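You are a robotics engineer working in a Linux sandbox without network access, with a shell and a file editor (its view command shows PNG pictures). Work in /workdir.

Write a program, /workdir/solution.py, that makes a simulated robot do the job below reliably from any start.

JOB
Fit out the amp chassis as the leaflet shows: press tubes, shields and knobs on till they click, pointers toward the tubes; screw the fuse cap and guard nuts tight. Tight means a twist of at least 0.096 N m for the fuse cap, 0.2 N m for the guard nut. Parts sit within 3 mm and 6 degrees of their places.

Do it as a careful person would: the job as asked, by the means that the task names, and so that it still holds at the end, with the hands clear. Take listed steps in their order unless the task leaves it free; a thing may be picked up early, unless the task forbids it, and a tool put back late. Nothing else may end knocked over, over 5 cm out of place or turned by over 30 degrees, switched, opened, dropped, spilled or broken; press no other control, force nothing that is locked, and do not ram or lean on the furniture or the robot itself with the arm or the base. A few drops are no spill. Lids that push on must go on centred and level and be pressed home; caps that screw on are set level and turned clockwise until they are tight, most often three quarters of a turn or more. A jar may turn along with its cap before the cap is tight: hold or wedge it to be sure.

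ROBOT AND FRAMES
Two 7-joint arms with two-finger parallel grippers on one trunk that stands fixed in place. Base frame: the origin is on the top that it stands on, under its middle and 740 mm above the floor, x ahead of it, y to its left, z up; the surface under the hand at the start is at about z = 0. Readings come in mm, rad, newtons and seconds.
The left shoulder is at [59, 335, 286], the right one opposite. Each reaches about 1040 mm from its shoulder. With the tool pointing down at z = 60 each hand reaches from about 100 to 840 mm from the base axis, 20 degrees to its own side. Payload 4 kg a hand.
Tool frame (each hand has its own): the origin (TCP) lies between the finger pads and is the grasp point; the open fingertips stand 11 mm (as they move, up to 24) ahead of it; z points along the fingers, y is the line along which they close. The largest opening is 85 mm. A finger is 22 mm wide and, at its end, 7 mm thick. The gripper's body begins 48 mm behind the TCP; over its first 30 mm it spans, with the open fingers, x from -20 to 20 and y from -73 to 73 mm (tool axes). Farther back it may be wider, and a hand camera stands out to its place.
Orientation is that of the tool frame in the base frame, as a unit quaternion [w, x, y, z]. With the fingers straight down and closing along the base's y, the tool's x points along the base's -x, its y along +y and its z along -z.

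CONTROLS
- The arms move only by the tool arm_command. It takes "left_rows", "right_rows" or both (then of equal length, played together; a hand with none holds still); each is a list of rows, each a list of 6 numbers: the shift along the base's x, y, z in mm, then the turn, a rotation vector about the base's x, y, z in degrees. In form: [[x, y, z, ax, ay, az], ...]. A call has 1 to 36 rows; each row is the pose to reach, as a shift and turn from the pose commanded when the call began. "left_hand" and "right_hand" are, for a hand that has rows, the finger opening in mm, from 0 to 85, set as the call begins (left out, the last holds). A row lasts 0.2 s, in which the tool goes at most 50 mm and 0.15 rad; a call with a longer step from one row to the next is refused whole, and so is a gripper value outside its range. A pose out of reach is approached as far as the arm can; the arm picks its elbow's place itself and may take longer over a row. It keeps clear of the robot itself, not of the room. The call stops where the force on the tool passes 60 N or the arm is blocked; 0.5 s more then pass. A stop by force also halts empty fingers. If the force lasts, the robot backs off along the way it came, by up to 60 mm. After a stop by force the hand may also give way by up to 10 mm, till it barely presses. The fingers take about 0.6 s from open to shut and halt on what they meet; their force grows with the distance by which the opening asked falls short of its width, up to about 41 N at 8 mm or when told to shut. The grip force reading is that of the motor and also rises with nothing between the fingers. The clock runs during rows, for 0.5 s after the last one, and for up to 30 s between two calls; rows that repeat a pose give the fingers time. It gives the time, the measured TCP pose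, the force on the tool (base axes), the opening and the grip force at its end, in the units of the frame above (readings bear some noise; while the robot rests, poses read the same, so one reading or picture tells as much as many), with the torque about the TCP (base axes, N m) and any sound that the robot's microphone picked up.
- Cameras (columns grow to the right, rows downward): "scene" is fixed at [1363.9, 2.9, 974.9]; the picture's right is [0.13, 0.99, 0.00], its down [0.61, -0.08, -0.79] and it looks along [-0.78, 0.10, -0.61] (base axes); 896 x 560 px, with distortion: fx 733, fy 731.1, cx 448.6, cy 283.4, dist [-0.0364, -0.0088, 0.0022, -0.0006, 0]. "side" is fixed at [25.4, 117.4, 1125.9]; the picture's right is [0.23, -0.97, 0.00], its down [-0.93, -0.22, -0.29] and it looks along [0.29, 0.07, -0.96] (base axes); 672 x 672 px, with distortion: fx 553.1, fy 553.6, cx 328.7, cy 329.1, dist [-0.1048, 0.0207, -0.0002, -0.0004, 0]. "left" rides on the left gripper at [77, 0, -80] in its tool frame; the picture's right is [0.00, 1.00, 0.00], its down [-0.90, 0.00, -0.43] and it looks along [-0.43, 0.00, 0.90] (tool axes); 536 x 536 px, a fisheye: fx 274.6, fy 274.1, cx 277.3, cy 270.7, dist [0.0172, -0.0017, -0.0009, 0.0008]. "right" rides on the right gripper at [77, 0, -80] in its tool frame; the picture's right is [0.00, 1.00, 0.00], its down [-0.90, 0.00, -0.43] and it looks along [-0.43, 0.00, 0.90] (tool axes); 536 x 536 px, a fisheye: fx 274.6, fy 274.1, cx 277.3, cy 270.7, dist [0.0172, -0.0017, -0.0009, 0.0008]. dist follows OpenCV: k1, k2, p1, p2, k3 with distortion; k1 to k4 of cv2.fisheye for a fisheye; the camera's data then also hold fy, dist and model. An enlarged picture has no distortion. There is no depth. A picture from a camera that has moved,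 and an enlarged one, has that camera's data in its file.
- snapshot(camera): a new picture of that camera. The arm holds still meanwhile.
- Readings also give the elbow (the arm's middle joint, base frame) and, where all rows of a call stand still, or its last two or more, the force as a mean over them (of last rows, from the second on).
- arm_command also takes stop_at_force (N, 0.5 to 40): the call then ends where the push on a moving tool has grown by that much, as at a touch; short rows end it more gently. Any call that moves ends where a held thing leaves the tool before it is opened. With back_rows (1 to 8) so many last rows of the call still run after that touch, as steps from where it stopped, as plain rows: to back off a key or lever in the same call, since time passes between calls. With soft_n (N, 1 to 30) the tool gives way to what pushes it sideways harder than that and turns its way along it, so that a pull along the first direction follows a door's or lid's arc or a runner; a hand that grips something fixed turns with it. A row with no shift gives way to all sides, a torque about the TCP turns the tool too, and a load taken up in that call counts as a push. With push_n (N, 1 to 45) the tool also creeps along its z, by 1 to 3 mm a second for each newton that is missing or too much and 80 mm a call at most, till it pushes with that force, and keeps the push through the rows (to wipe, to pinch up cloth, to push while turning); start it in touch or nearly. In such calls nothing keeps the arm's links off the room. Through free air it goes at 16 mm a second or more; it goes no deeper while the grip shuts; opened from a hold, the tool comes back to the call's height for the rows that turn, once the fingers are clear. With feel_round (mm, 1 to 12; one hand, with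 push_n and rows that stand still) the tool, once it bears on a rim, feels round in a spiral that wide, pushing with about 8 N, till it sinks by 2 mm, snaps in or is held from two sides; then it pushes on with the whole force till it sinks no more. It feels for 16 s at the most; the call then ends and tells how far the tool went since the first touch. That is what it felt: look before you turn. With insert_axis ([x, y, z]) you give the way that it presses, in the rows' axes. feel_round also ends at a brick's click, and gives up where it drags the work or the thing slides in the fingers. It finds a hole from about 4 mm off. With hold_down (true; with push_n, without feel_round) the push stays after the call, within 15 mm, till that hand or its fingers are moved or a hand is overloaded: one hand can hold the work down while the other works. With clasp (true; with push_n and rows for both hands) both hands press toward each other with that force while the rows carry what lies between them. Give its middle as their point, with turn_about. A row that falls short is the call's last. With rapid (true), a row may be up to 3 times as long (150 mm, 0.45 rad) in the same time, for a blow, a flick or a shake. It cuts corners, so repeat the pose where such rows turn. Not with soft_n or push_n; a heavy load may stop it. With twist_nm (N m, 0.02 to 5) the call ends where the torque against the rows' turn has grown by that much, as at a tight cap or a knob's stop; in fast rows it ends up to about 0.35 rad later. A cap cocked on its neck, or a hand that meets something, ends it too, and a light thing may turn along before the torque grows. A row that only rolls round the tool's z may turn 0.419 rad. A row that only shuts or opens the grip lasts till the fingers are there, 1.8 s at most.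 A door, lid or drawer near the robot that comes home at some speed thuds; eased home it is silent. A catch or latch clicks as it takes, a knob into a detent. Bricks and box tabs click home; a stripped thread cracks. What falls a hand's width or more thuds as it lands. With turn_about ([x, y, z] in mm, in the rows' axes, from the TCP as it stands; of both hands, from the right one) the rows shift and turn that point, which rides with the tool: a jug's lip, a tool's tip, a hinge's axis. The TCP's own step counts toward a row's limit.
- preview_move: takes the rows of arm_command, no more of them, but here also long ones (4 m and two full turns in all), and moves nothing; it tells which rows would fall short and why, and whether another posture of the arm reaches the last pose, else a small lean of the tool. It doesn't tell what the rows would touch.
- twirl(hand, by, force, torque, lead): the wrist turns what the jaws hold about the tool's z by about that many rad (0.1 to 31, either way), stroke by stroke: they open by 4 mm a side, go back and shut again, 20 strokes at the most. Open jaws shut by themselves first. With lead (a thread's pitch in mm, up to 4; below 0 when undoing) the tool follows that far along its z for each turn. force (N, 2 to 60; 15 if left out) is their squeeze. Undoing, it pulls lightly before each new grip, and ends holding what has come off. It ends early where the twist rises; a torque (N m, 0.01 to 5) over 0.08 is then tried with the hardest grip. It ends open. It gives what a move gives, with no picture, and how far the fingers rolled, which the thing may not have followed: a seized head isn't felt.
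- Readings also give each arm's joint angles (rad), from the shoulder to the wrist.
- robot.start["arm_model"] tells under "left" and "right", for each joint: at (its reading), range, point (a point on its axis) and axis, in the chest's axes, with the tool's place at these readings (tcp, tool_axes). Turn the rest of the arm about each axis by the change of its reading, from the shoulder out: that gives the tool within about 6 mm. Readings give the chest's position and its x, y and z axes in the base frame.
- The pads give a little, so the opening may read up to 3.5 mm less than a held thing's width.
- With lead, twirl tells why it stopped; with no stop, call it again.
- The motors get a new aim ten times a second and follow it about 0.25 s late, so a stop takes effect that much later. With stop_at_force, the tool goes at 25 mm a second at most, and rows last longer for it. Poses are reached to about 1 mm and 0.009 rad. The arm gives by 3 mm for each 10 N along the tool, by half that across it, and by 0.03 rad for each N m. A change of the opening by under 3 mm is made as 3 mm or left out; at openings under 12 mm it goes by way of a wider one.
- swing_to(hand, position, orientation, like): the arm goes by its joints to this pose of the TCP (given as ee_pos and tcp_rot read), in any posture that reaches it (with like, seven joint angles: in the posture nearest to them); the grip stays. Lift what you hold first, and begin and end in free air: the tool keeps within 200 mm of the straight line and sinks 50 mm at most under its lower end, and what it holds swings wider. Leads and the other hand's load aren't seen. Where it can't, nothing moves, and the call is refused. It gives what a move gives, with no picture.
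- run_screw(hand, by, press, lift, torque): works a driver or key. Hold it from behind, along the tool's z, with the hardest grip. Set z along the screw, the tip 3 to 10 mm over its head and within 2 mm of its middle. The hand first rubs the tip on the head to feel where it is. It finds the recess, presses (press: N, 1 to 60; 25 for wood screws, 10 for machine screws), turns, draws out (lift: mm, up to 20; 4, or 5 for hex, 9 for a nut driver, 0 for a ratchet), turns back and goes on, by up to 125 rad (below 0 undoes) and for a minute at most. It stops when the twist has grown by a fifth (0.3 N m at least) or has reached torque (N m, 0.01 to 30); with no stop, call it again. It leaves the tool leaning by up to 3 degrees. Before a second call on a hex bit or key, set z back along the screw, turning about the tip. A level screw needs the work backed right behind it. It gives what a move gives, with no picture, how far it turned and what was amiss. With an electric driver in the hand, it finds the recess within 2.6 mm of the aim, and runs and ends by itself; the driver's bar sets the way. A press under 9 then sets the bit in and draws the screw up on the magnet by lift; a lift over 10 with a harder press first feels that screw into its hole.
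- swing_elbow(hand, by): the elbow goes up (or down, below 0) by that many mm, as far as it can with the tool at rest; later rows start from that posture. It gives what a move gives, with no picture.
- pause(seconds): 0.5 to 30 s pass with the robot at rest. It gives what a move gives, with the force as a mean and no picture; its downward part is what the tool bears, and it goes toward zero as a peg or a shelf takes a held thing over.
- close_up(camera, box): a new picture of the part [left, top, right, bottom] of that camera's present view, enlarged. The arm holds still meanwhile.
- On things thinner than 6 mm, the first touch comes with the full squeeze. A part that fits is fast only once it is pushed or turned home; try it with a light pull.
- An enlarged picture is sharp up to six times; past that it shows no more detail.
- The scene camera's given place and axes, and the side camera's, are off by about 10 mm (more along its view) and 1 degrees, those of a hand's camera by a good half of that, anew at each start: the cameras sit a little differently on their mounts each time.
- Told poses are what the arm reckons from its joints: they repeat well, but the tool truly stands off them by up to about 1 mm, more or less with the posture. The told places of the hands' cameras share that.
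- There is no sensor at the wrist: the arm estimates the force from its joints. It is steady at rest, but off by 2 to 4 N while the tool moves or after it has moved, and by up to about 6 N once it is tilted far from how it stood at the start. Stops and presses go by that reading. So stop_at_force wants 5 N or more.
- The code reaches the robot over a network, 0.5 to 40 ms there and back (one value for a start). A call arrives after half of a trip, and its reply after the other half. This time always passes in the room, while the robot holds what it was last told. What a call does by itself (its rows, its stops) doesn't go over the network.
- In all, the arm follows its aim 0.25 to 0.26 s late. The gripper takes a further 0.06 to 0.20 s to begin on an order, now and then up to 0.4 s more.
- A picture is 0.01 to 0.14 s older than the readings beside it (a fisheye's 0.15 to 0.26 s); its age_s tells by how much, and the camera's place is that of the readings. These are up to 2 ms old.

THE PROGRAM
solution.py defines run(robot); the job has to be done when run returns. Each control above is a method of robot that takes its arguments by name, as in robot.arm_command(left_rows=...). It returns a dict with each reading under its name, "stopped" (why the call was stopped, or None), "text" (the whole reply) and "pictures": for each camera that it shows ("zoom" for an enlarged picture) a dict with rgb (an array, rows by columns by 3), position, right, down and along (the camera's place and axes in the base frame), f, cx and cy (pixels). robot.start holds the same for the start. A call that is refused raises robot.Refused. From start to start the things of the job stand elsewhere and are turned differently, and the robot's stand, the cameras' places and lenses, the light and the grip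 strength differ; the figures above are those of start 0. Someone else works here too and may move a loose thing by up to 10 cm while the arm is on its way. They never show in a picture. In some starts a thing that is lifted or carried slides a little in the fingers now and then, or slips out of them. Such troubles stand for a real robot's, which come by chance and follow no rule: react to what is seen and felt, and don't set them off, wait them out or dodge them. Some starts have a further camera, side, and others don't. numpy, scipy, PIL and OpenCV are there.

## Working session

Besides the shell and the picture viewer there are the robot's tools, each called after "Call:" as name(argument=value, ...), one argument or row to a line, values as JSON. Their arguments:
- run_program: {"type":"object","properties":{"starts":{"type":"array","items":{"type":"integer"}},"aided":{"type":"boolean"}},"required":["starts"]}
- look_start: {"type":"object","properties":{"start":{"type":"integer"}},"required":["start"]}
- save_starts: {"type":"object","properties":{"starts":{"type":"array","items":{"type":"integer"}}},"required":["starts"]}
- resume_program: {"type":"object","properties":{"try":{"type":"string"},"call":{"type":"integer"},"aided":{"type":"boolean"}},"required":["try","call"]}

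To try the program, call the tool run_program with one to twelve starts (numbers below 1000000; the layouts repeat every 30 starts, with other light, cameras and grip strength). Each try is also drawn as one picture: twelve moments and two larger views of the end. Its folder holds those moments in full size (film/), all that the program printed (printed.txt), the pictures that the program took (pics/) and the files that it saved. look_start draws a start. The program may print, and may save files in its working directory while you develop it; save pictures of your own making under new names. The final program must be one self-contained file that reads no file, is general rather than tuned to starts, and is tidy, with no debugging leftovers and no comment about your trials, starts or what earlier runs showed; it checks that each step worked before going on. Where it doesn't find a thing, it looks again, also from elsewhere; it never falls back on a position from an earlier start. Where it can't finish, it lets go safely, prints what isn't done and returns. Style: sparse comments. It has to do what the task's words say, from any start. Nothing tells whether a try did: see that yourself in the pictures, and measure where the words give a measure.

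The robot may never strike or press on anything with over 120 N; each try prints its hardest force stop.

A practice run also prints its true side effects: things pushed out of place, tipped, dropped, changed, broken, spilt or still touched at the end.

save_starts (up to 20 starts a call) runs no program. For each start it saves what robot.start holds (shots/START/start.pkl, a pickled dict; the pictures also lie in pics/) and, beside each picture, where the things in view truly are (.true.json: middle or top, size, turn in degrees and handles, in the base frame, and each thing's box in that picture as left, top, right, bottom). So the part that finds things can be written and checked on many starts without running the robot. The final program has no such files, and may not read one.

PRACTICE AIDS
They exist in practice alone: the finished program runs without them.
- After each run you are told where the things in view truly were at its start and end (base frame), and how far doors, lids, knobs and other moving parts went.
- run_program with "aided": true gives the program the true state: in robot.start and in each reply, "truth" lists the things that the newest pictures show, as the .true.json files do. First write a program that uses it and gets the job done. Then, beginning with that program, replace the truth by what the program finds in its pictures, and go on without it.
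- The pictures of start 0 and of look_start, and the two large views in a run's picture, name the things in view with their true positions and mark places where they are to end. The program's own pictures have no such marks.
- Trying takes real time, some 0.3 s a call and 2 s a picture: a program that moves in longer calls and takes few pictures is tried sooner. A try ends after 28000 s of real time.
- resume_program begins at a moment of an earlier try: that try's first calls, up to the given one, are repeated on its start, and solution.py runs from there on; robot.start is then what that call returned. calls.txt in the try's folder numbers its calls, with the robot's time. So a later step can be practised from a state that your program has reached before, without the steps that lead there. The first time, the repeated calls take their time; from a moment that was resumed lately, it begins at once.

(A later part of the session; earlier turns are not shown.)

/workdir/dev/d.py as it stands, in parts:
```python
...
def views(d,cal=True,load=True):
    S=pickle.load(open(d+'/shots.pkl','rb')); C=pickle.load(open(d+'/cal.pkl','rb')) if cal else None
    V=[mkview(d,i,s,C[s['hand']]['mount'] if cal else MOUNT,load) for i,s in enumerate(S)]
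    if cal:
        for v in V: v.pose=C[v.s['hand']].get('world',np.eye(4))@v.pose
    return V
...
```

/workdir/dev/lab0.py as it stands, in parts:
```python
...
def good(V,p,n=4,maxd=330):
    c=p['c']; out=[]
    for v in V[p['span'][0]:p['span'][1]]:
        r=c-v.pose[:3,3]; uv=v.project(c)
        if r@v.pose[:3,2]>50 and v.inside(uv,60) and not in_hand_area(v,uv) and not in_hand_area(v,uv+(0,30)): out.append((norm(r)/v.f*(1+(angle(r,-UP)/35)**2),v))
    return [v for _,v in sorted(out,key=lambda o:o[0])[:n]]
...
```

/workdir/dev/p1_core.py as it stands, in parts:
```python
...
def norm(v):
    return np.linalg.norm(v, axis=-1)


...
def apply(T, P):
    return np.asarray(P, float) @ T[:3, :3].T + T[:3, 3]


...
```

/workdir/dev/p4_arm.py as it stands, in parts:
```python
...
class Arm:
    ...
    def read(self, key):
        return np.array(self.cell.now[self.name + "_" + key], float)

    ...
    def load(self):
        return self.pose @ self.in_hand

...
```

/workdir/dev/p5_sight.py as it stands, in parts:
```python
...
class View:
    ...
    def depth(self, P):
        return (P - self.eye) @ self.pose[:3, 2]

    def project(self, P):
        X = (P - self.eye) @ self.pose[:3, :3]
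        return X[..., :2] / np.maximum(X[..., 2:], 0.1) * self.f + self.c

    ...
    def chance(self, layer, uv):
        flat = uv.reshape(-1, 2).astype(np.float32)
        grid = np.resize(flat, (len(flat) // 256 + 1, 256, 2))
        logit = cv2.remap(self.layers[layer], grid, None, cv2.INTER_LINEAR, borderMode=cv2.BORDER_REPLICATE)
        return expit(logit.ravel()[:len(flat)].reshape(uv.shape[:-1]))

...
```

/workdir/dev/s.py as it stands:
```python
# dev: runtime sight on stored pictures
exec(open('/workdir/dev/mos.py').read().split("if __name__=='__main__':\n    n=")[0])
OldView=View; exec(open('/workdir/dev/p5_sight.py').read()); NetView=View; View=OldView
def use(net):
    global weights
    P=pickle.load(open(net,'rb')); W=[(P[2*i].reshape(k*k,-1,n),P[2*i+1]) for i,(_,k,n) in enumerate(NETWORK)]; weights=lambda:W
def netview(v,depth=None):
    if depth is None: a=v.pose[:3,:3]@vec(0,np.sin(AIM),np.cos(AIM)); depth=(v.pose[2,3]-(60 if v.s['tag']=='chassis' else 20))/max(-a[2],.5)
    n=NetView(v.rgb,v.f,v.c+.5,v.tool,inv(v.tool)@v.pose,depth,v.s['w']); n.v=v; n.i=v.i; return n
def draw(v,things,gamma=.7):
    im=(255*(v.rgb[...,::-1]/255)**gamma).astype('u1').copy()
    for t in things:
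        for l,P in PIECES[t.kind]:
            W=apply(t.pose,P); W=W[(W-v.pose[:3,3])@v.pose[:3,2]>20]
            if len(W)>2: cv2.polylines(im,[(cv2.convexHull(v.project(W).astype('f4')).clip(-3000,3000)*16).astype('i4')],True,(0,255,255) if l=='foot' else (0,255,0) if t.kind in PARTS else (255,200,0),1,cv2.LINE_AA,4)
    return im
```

View /workdir/view/a.png

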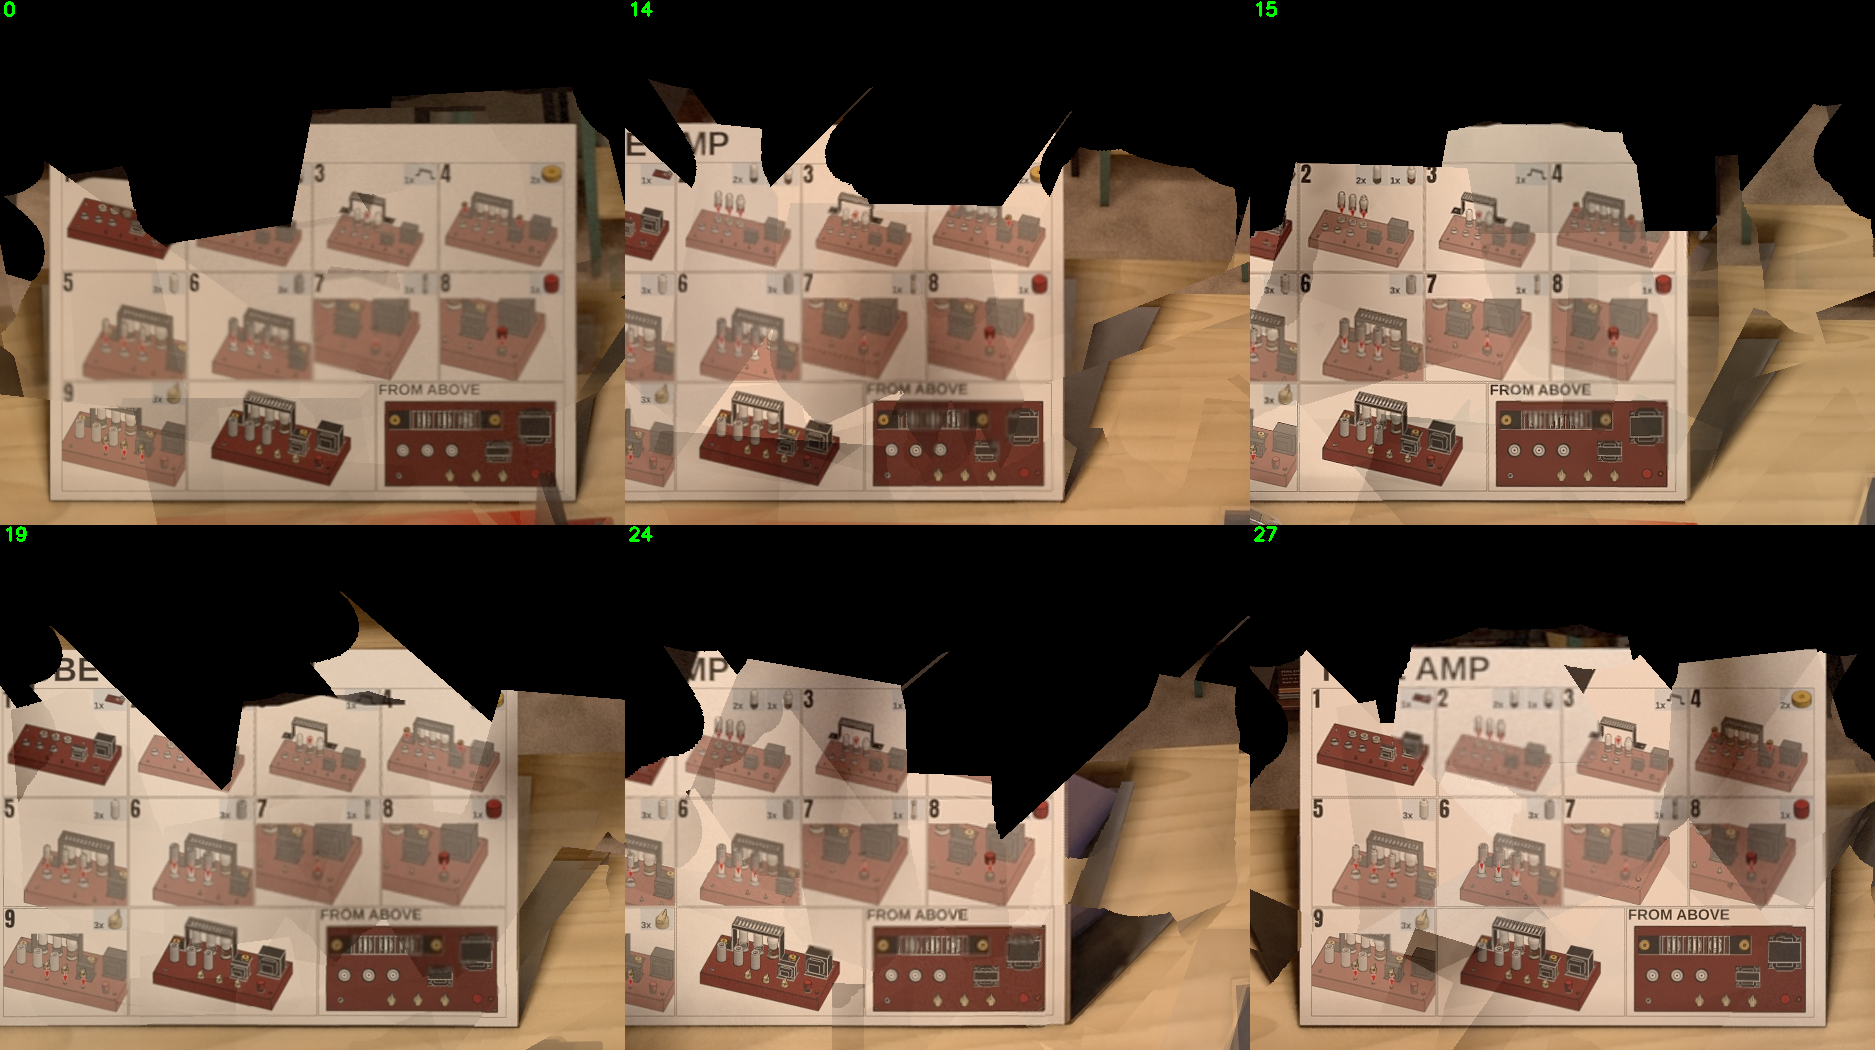

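```bash
cd /workdir && (time python3 dev/ev.py net1.pkl p 0 1 2 3 4 5 6 7 8 9) 2>&1 & (time python3 dev/ev.py net1.pkl p 10 11 12 13 14 15 16 17 18 19) > /tmp/f.txt 2>&1; wait; cat /tmp/f.txt
```

```text
0 preamp tube [452. 450.  15.] 107 [0.44 1.58 3.09] 3 0 0.56
0 shield [167. 367.  16.] 90 [-1.06  1.12 -2.12] 13 0 0.67
0 fuse [ 395. -205.   24.] 0 [-0.47 -0.03  1.07] 2 0 0.28
0 guard nut [ 494. -211.   15.] 0 [-0.08 -0.43  0.66] 9 0 0.75
0 guard nut [ 471. -281.   15.] 0 [-0.36  0.04  1.26] 18 0 0.74
0 knob [ 232. -202.   19.] 0 [-3.05 -4.27 -5.58] 76 -90 0.22
1 preamp tube [269. 146.  10.] 89 [ 1.95 -0.8   1.78] 7 0 0.39
1 MISS shield [181. 205.  16.] 90
1 fuse [ 395. -355.   24.] 0 [ 0.18 -0.11  0.67] 178 0 0.33
1 fuse cap [ 444. -303.   12.] 90 [ 0.65 -0.7   5.85] 11 0 0.48
1 guard nut [ 496. -363.   15.] 0 [-0.8   0.34  1.1 ] 101 0 0.6
1 guard nut [ 515. -409.   12.] 53 [ 2.93  0.08 -2.53] 24 0 0.34
1 knob [ 239. -345.   19.] 0 [ 1.72 -1.77 -0.  ] 53 5 0.36
2 power tube [268. 565.  26.] 90 [ 0.51 -0.86 -2.48] 6 0 0.52
2 fuse [ 345. -205.   24.] 0 [-0.28  0.04 -0.51] 179 0 0.32
2 guard nut [ 354. -268.   15.] 0 [ 0.27 -0.48 -0.57] 29 0 0.68
2 knob [ 124. -164.   11.] 0 [ 2.36 -5.08  4.55] 83 -54 0.28
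3 preamp tube [342. 196.  10.] 91 [0.34 0.17 1.25] 9 0 0.58
3 preamp tube [388. 431.  10.] 91 [ 0.09  1.08 -0.01] 8 0 0.69
3 fuse [ 395. -305.   24.] 0 [-0.33 -0.5  -0.94] 177 0 0.29
3 guard nut [ 463. -262.    7.] 0 [-0.85 -0.79  1.86] 119 0 0.68
3 guard nut [ 463. -262.    7.] 0 [-1.23 -0.78  1.51] 130 0 0.75
3 knob [ 207. -308.   11.] 0 [ 0.7  -5.7  -2.25] 30 6 0.38
4 shield [220.  97.  24.] 90 [ 0.8   0.24 -3.21] 6 0 0.66
4 shield [ 42. 227.  16.] 90 [ 0.84  0.33 -2.05] 2 0 0.69
4 fuse [ 395. -455.   24.] 0 [ 0.13 -0.09 -1.1 ] 178 0 0.42
4 guard nut [ 460. -512.   15.] 0 [-0.1  -0.27  0.53] 15 0 0.74
4 guard nut [ 525. -451.    7.] 0 [-0.57 -1.48  3.13] 131 0 0.71
4 knob [ 232. -429.   19.] 0 [-2.03  0.3   6.41] 112 19 0.34
5 fuse [ 405. -263.   24.] 0 [-0.06  0.28 -0.76] 176 0 0.35
5 guard nut [ 502. -322.   15.] 0 [-0.17 -0.02  0.59] 9 0 0.72
5 knob [ 244. -304.   19.] 0 [-5.6  -1.36 -5.3 ] 88 129 0.29
6 preamp tube [323. 143.  10.] 91 [ 0.42  0.13 -1.31] 11 0 0.63
6 preamp tube [494. 370.  10.] 91 [-0.46  0.44  0.21] 9 0 0.66
6 preamp tube [333. 378.  10.] 89 [0.1  0.32 0.93] 9 0 0.67
6 fuse cap [ 398. -391.   20.] 0 [-1.72 -1.26 -0.7 ] 1 0 0.76
6 fuse [ 395. -355.   24.] 0 [-1.39 -1.93 -0.46] 179 0 0.31
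6 guard nut [ 491. -330.   15.] 0 [-2.46 -1.8   2.98] 138 0 0.69
6 guard nut [ 505. -426.   15.] 0 [-1.92 -1.25 -0.47] 12 0 0.7
6 knob [ 180. -356.   11.] 0 [-1.24 -1.29  5.78] 8 3 0.47
7 shield [229. 309.  24.] 90 [ 0.18  0.32 -2.66] 3 0 0.66
7 preamp tube [374. 484.  10.] 90 [-0.4  -0.27 -0.83] 12 0 0.72
7 fuse [ 395. -255.   24.] 0 [-0.36  0.23 -0.56] 176 0 0.34
7 guard nut [ 454. -288.   15.] 0 [0.29 0.39 0.72] 12 0 0.7
7 knob [ 262. -312.   19.] 0 [ 0.37 -2.04 -7.28] 108 155 0.37
8 preamp tube [385. 252.  10.] 90 [ 0.89 -0.66  2.45] 15 0 0.57
8 fuse [ 395. -255.   24.] 0 [-0.5  -0.4  -1.04] 179 0 0.31
8 MISS fuse cap [ 386. -203.   12.] 89
8 guard nut [ 422. -317.   15.] 0 [0.19 0.88 2.22] 128 0 0.64
8 knob [ 293. -269.   19.] 0 [-0.6  -0.64 -4.28] 3 -3 0.49
8 guard nut [ 524. -298.    7.] 0 [-0.27 -1.24  1.57] 13 0 0.72
9 fuse [ 402. -468.   24.] 0 [-0.94 -1.19  6.34] 5 0 0.38
9 guard nut [ 498. -540.   15.] 0 [-0.05  0.26  1.22] 15 0 0.75
9 MISS knob [ 277. -444.   19.] 0
power tube 20 [ 0.1   0.39 -0.23  1.35  0.    0.67] [0.8  1.11 1.73 3.77 0.   0.74]
rectifier 10 [ 0.06 -0.04  0.75  1.12  0.    0.68] [1.35 0.74 1.61 3.64 0.   0.71]
guard 10 [-0.21 -0.31 -0.3   0.45  0.09  0.5 ] [0.92 0.84 0.65 0.6  0.21 0.56]
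guard nut 16 [-0.22 -0.35  1.16 20.8   0.    0.71] [  2.19   1.36   2.76 130.37   0.     0.75]
preamp tube 28 [ 0.24  0.33 -0.3   4.52  0.    0.64] [1.17 0.99 1.74 9.67 0.   0.69]
shield 29 [ 0.14  0.32 -0.71  2.27  0.    0.67] [1.09 0.96 2.06 3.6  0.   0.71]
fuse 10 [ -0.35  -0.1   -0.54 177.25   0.     0.33] [  0.98   1.27   1.62 178.87   0.     0.38]
fuse cap 7 [ 0.12 -0.05  0.57  1.87  0.    0.75] [1.14 0.92 3.59 6.23 0.   0.77]
knob 9 [-0.6  -1.77 -2.25 76.37  5.42  0.36] [  3.56   5.21   6.58 108.53 134.03   0.47]

real	0m38.981s
user	0m37.899s
sys	0m0.527s
10 power tube [402. 147.  51.] 25 [ 3.05 -1.41 -1.22] 7 0 0.26
10 preamp tube [325. 265.  47.] 0 [ 0.71  1.99 -4.37] 3 0 0.66
10 power tube [504. 260.  16.] 93 [ 0.94  1.28 -1.75] 2 0 0.69
10 shield [258. 180.  24.] 90 [-0.02  2.01 -2.67] 2 0 0.67
10 knob [ 202. -435.   11.] 0 [ 3.29 -0.02 -1.37] 25 -6 0.43
10 fuse [ 395. -355.   24.] 0 [-0.41 -0.26  3.82] 3 0 0.32
10 guard nut [ 454. -318.   10.] 44 [0.69 0.63 1.39] 15 0 0.57
10 guard nut [ 421. -415.   15.] 0 [-0.26 -0.99 -1.77] 109 0 0.69
11 preamp tube [315. 377.  10.] 91 [-0.48 -1.04 -1.92] 8 0 0.6
11 shield [255. 265.  39.] 0 [-0.23 -0.92 -3.16] 1 0 0.64
11 preamp tube [277. 159.  16.] 113 [ 0.74 -0.06 -1.97] 11 0 0.6
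11 shield [199. 190.  21.] 81 [-0.14 -0.54 -2.13] 5 0 0.69
11 fuse [ 405. -357.   24.] 0 [-0.11 -0.2  -1.12] 179 0 0.39
11 guard nut [ 495. -360.   15.] 0 [-0.55 -1.04  2.03] 121 0 0.65
11 guard nut [ 512. -417.   15.] 0 [0.42 0.25 1.55] 26 0 0.67
11 knob [ 214. -331.   11.] 0 [-4.97  1.03  5.71] 77 -18 0.27
12 power tube [474. 405.  16.] 94 [-0.44 -0.29 -2.33] 1 0 0.63
12 preamp tube [272. 575.  10.] 90 [-1.    0.26 -1.6 ] 15 0 0.67
12 preamp tube [287. 379.  18.] 91 [-0.91  0.33 -2.95] 7 0 0.55
12 shield [240. 347.  16.] 90 [-1.01 -0.41 -1.93] 6 0 0.62
12 guard nut [ 420. -210.   15.] 0 [ 0.   -0.35  4.53] 155 0 0.67
12 fuse [ 395. -155.   24.] 0 [-0.63  0.13  1.11] 178 0 0.39
12 guard nut [ 500. -128.   15.] 0 [-0.75  0.23 -0.25] 13 0 0.73
12 fuse cap [ 346. -105.   12.] 90 [-0.81 -0.83 -2.18] 81 0 0.42
12 knob [ 258. -189.   19.] 0 [-3.17  1.22  3.5 ] 26 -174 0.32
12 knob [ 198. -174.   11.] 0 [-0.33  0.54  2.14] 10 1 0.49
13 shield [185. 244.  24.] 90 [-1.43 -0.87 -1.49] 47 0 0.55
13 preamp tube [267. 193.  10.] 89 [-0.78 -0.02 -0.13] 8 0 0.51
13 fuse [ 345. -305.   24.] 0 [0.   0.39 0.52] 177 0 0.4
13 guard nut [ 443. -305.   15.] 0 [-0.79 -0.67  2.35] 126 0 0.77
13 guard nut [ 243. -431.   15.] 0 [-0.56 -0.4   0.32] 10 0 0.76
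13 knob [ 127. -269.   11.] 0 [-6.99  1.34 -6.71] 89 -98 0.34
14 preamp tube [325. 330.  47.] 0 [ 0.41 -0.16 -2.47] 3 0 0.68
14 shield [255. 187.  24.] 90 [-2.04  2.04 -4.7 ] 5 0 0.67
14 fuse [ 395. -355.   24.] 0 [-0.93 -0.33 -1.49] 178 0 0.51
14 guard nut [ 460. -355.   15.] 0 [-0.76 -0.09  0.04] 12 0 0.75
14 knob [ 264. -329.   19.] 0 [-0.25  1.35  5.87] 105 -20 0.36
15 preamp tube [200. 478.  10.] 91 [-0.08  0.9   2.23] 14 0 0.68
15 shield [ 95. 448.  16.] 90 [ 0.52  0.01 -4.03] 26 0 0.58
15 knob [ 183. -238.   19.] 0 [ -3.78  -4.75 -10.  ] 55 -10 0.41
15 fuse [ 345. -255.   24.] 0 [ 0.2  -1.05 -1.31] 179 0 0.42
15 guard nut [ 351. -326.   15.] 0 [ 0.28 -0.93 -2.43] 22 0 0.7
15 guard nut [ 431. -331.   15.] 0 [-1.21 -0.43  2.59] 137 0 0.7
16 preamp tube [495. 468.  10.] 91 [ 0.07  0.75 -2.4 ] 22 0 0.63
16 preamp tube [345. 582.  10.] 90 [-0.58  1.34 -2.27] 11 0 0.62
16 fuse [ 395. -155.   24.] 0 [ 0.17 -0.25 -3.82] 178 0 0.34
16 guard nut [ 449. -206.   15.] 0 [0.14 0.4  0.17] 13 0 0.74
16 guard nut [ 340. -116.   10.] 36 [ 0.21  0.58 -2.32] 23 0 0.59
16 knob [ 181. -188.   11.] 0 [ 0.49 -5.07  5.96] 67 -26 0.35
17 preamp tube [329. 194.  47.] 0 [ 1.   -0.16 -5.02] 2 0 0.69
17 preamp tube [350. 371.  10.] 91 [ 0.31 -0.49 -0.57] 12 0 0.67
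17 shield [224. 354.  24.] 90 [ 0.22 -0.9  -3.77] 9 0 0.65
17 shield [114. 220.  16.] 90 [ 1.2   0.28 -2.26] 5 0 0.64
17 fuse [ 395. -355.   24.] 0 [ 0.58  0.01 -0.31] 176 0 0.39
17 fuse cap [ 517. -325.   16.] 26 [-0.62  0.09  1.58] 10 0 0.56
17 guard nut [ 523. -404.   12.] 90 [ 2.47 -0.5   3.74] 11 0 0.41
17 knob [ 283. -418.   19.] 0 [-1.95 -1.09  1.19] 106 -29 0.38
18 power tube [345. 473.  57.] 0 [0.29 1.11 2.04] 1 0 0.66
18 fuse [ 345. -205.   24.] 0 [-0.56 -0.01  0.89] 179 0 0.38
18 guard nut [ 378. -199.   15.] 0 [ 0.35 -1.09 -1.26] 37 0 0.68
18 guard nut [ 410. -262.   15.] 0 [-0.74  0.41  0.4 ] 26 0 0.67
19 rectifier [342. 315.  62.] 0 [-0.05 -0.48  2.92] 0 0 0.72
19 power tube [380. 196.  16.] 94 [0.49 0.15 2.41] 7 0 0.51
19 preamp tube [275. 197.  10.] 91 [-0.18 -0.44 -3.3 ] 2 0 0.63
19 fuse [ 345. -305.   24.] 0 [-0.47 -0.8  -3.36] 177 0 0.33
19 guard nut [ 299. -266.    9.] 34 [-0.09  0.78  1.78] 23 0 0.39
19 knob [ 184. -290.   19.] 0 [-5.71  3.43 -1.71] 84 -111 0.28
19 guard nut [ 450. -280.   15.] 0 [-0.98 -0.54 -1.09] 13 0 0.76
power tube 20 [-0.17  0.03 -0.48  1.06  0.    0.64] [0.97 1.13 2.07 3.11 0.   0.74]
rectifier 10 [ 0.05 -0.12  0.72  0.54  0.    0.69] [0.86 0.83 1.57 2.11 0.   0.7 ]
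guard 10 [-0.49  0.   -0.26  0.41  0.09  0.52] [0.89 0.52 0.8  2.08 0.48 0.56]
guard nut 20 [-0.17 -0.22  0.25 22.36  0.    0.69] [  1.     0.99   2.71 127.2    0.     0.76]
preamp tube 30 [ 0.05  0.16 -0.79  5.18  0.    0.65] [ 0.98  1.3   2.99 12.33  0.    0.71]
shield 30 [-0.06  0.01 -1.09  3.11  0.    0.68] [1.3  0.98 3.22 7.83 0.   0.74]
fuse 10 [ -0.26  -0.22  -0.71 177.98   0.     0.39] [  0.66   0.83   3.82 178.64   0.     0.43]
fuse cap 9 [-0.17  0.02 -0.24  1.5   0.    0.72] [ 0.82  0.7   1.72 24.44  0.    0.78]
knob 10 [ -2.56   0.79   1.67  71.77 -22.85   0.36] [  5.84   4.78   7.04 104.95 117.22   0.43]

real	0m42.298s
user	0m41.342s
sys	0m0.373s
```

```bash
cd /workdir && cat > /tmp/a.py <<'E'
exec(open('/workdir/dev/s.py').read()); use('net1.pkl'); SC=pickle.load(open('/workdir/dev/scenes.pkl','rb')); ims=[]
for n,k,c in ((3,'guard nut',(463,-262,7)),(0,'guard nut',(471,-281,15)),(0,'knob',(232,-202,19)),(4,'knob',(232,-429,19)),(16,'preamp tube',(495,468,10)),(15,'shield',(95,448,16)),(13,'shield',(185,244,24)),(12,'fuse cap',(346,-105,12)),(10,'power tube',(402,147,51)),(19,'rectifier',(342,315,62))):
    d=RUNS[n]; t=min([t for t in SC[d] if t['kind']==k],key=lambda t:norm(t['c']-c)); V=views(d,load=False); G=good(V,t,3); row=[]
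    for v in G:
        v.rgb=cv2.imread(v.path)[...,::-1].copy(); w=netview(v); uv=v.project(t['c']); s=v.f/w.depth(t['c']); h=(LEN[k]/2+18)*s; z=200/2/h
        M=np.array([[z,0,100-z*uv[0]],[0,z,100-z*uv[1]]]); im=cv2.warpAffine(draw(v,[]),M,(200,200),flags=cv2.INTER_CUBIC)
        g=np.dstack(np.meshgrid(np.arange(200),np.arange(200))); q=((g-M[:,2])/z+.5)*w.size/536-.5
        for l,col in((PIECES[k][0][0],(0,255,0)),('foot',(0,255,255))):
            ch=w.chance(l,q); cs,_=cv2.findContours((ch>.5).astype('u1'),cv2.RETR_LIST,cv2.CHAIN_APPROX_NONE); cv2.drawContours(im,cs,-1,col,1)
        for l,P in PIECES[k]: cv2.polylines(im,[(cv2.convexHull((v.project(apply(t['pose'],P))*z+M[:,2]).astype('f4'))*16).astype('i4')],True,(255,0,255),1,cv2.LINE_AA,4)
        row.append(im)
    ims.append(np.hstack(row))
cv2.imwrite('view/a.png',np.vstack([np.hstack(ims[i:i+2]) for i in range(0,10,2)]))
E
python3 /tmp/a.py
```

```text
Traceback (most recent call last):
  File "/tmp/a.py", line 10, in <module>
    for l,P in PIECES[k]: cv2.polylines(im,[(cv2.convexHull((v.project(apply(t['pose'],P))*z+M[:,2]).astype('f4'))*16).astype('i4')],True,(255,0,255),1,cv2.LINE_AA,4)
                                                                       ~~~~~^^^^^^^^^^^^^
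  File "<string>", line 64, in apply
TypeError: 'NoneType' object is not subscriptable
```

View /workdir/view/a.png

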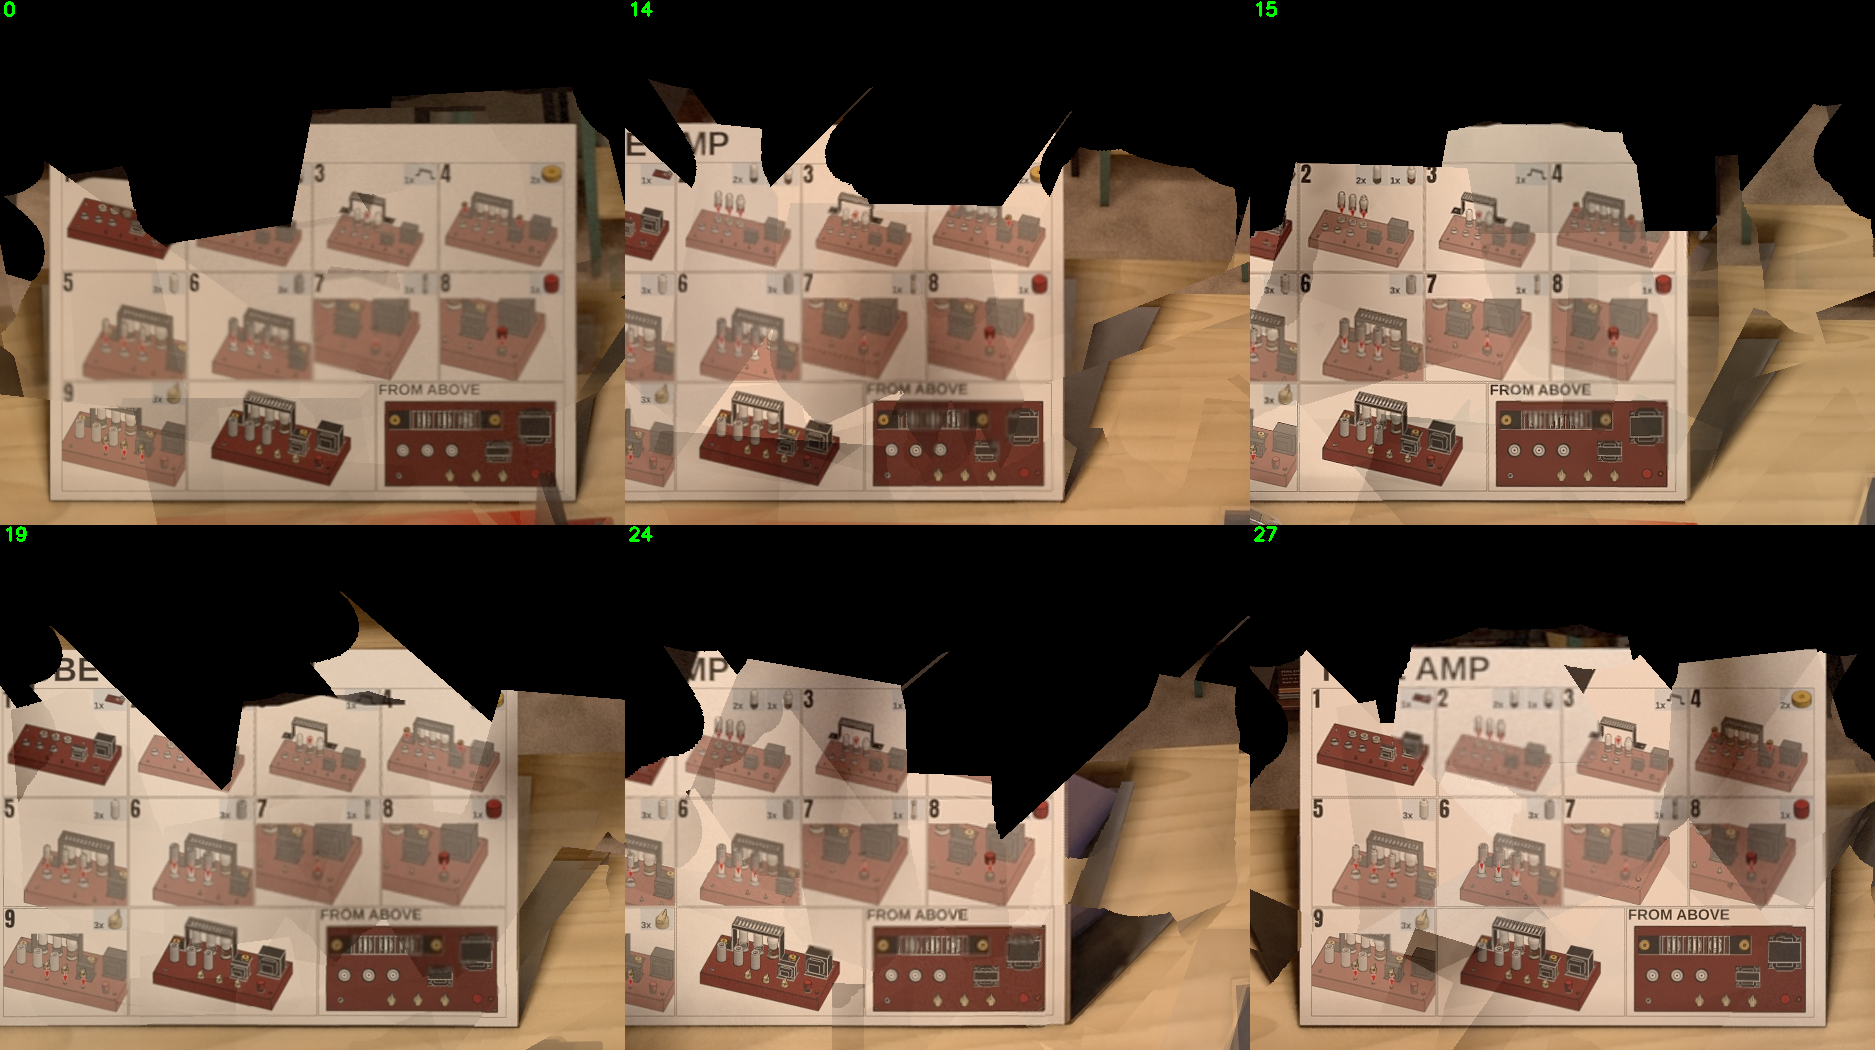

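```bash
cd /workdir && ls -la . dev && df -h . && free -m
```

```text
.:
total 270488
drwxr-xr-x  8 agent agent      4096 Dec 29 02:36 .
drwxr-xr-x 22 root  root       4096 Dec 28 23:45 ..
-rw-r--r--  1 agent agent 273838867 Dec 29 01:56 data_a.pkl
drwxr-xr-x  2 agent agent      4096 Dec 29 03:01 dev
-rw-r--r--  1 agent agent   1528470 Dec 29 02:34 net0.pkl
-rw-r--r--  1 agent agent   1528470 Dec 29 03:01 net1.pkl
drwxr-xr-x  2 agent agent      4096 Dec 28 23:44 pics
drwxr-xr-x 51 agent agent      4096 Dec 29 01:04 runs
drwxr-xr-x 32 agent agent      4096 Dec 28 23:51 shots
-rw-r--r--  1 agent agent     25812 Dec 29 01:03 solution.py
drwxr-xr-x  3 agent agent      4096 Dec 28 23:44 start0
-rw-r--r--  1 agent agent      1510 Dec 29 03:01 train.log
drwxr-xr-x  2 agent agent      4096 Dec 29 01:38 view

dev:
total 508
drwxr-xr-x 2 agent agent   4096 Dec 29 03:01 .
drwxr-xr-x 8 agent agent   4096 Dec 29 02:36 ..
-rw-r--r-- 1 agent agent   2557 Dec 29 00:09 ba.py
-rw-r--r-- 1 agent agent   2951 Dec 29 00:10 ba2.py
-rw-r--r-- 1 agent agent   3027 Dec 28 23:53 base0.py
-rw-r--r-- 1 agent agent   3435 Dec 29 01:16 cal.py
-rw-r--r-- 1 agent agent   2528 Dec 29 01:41 chassisX.npy
-rw-r--r-- 1 agent agent   2172 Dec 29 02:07 d.py
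-rw-r--r-- 1 agent agent  58781 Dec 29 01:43 db0.pkl
-rw-r--r-- 1 agent agent  58815 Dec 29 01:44 db1.pkl
-rw-r--r-- 1 agent agent   2162 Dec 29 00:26 e10.py
-rw-r--r-- 1 agent agent   4597 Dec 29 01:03 e11.py
-rw-r--r-- 1 agent agent   3846 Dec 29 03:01 ev.py
-rw-r--r-- 1 agent agent   1305 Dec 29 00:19 exp_common.py
-rw-r--r-- 1 agent agent   1621 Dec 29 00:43 fake.py
-rw-r--r-- 1 agent agent  25447 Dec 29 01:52 fix.pkl
-rw-r--r-- 1 agent agent   4400 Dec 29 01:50 fixfit.py
-rw-r--r-- 1 agent agent   3824 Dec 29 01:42 lab0.py
-rw-r--r-- 1 agent agent   1357 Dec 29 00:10 meas.py
-rw-r--r-- 1 agent agent    826 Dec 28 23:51 mont.py
-rw-r--r-- 1 agent agent   1267 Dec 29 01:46 mos.py
-rw-r--r-- 1 agent agent    457 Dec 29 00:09 mount0.pkl
-rw-r--r-- 1 agent agent   5437 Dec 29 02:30 nn.py
-rw-r--r-- 1 agent agent   1424 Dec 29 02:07 old_p2_cam.py
-rw-r--r-- 1 agent agent   6042 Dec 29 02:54 p1_core.py
-rw-r--r-- 1 agent agent    211 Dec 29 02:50 p2_cam.py
-rw-r--r-- 1 agent agent   8369 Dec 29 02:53 p3_world.py
-rw-r--r-- 1 agent agent  11695 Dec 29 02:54 p4_arm.py
-rw-r--r-- 1 agent agent  12508 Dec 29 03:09 p5_sight.py
-rw-r--r-- 1 agent agent  11374 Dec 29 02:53 p6_plan.py
-rw-r--r-- 1 agent agent  13925 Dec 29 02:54 p7_job.py
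-rw-r--r-- 1 agent agent   3873 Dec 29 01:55 pack.py
-rw-r--r-- 1 agent agent   2202 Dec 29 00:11 poses0.pkl
-rw-r--r-- 1 agent agent   2638 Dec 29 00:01 rig0.py
-rw-r--r-- 1 agent agent   1093 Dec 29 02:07 s.py
-rw-r--r-- 1 agent agent 141235 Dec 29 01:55 scenes.pkl
-rw-r--r-- 1 agent agent   1060 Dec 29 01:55 scenes0.py
-rw-r--r-- 1 agent agent    526 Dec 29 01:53 shapes.pkl
-rwxr-xr-x 1 agent agent    487 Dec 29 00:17 show.sh
-rw-r--r-- 1 agent agent   7465 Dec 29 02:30 train.py
-rw-r--r-- 1 agent agent    247 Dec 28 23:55 truth.py
-rw-r--r-- 1 agent agent    734 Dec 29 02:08 val.py
Filesystem      Size  Used Avail Use% Mounted on
/dev/vda        252G  3.4G   78G   5% /
               total        used        free      shared  buff/cache   available
Mem:            3984         290        3779          13          78        3694
Swap:              0           0           0
```

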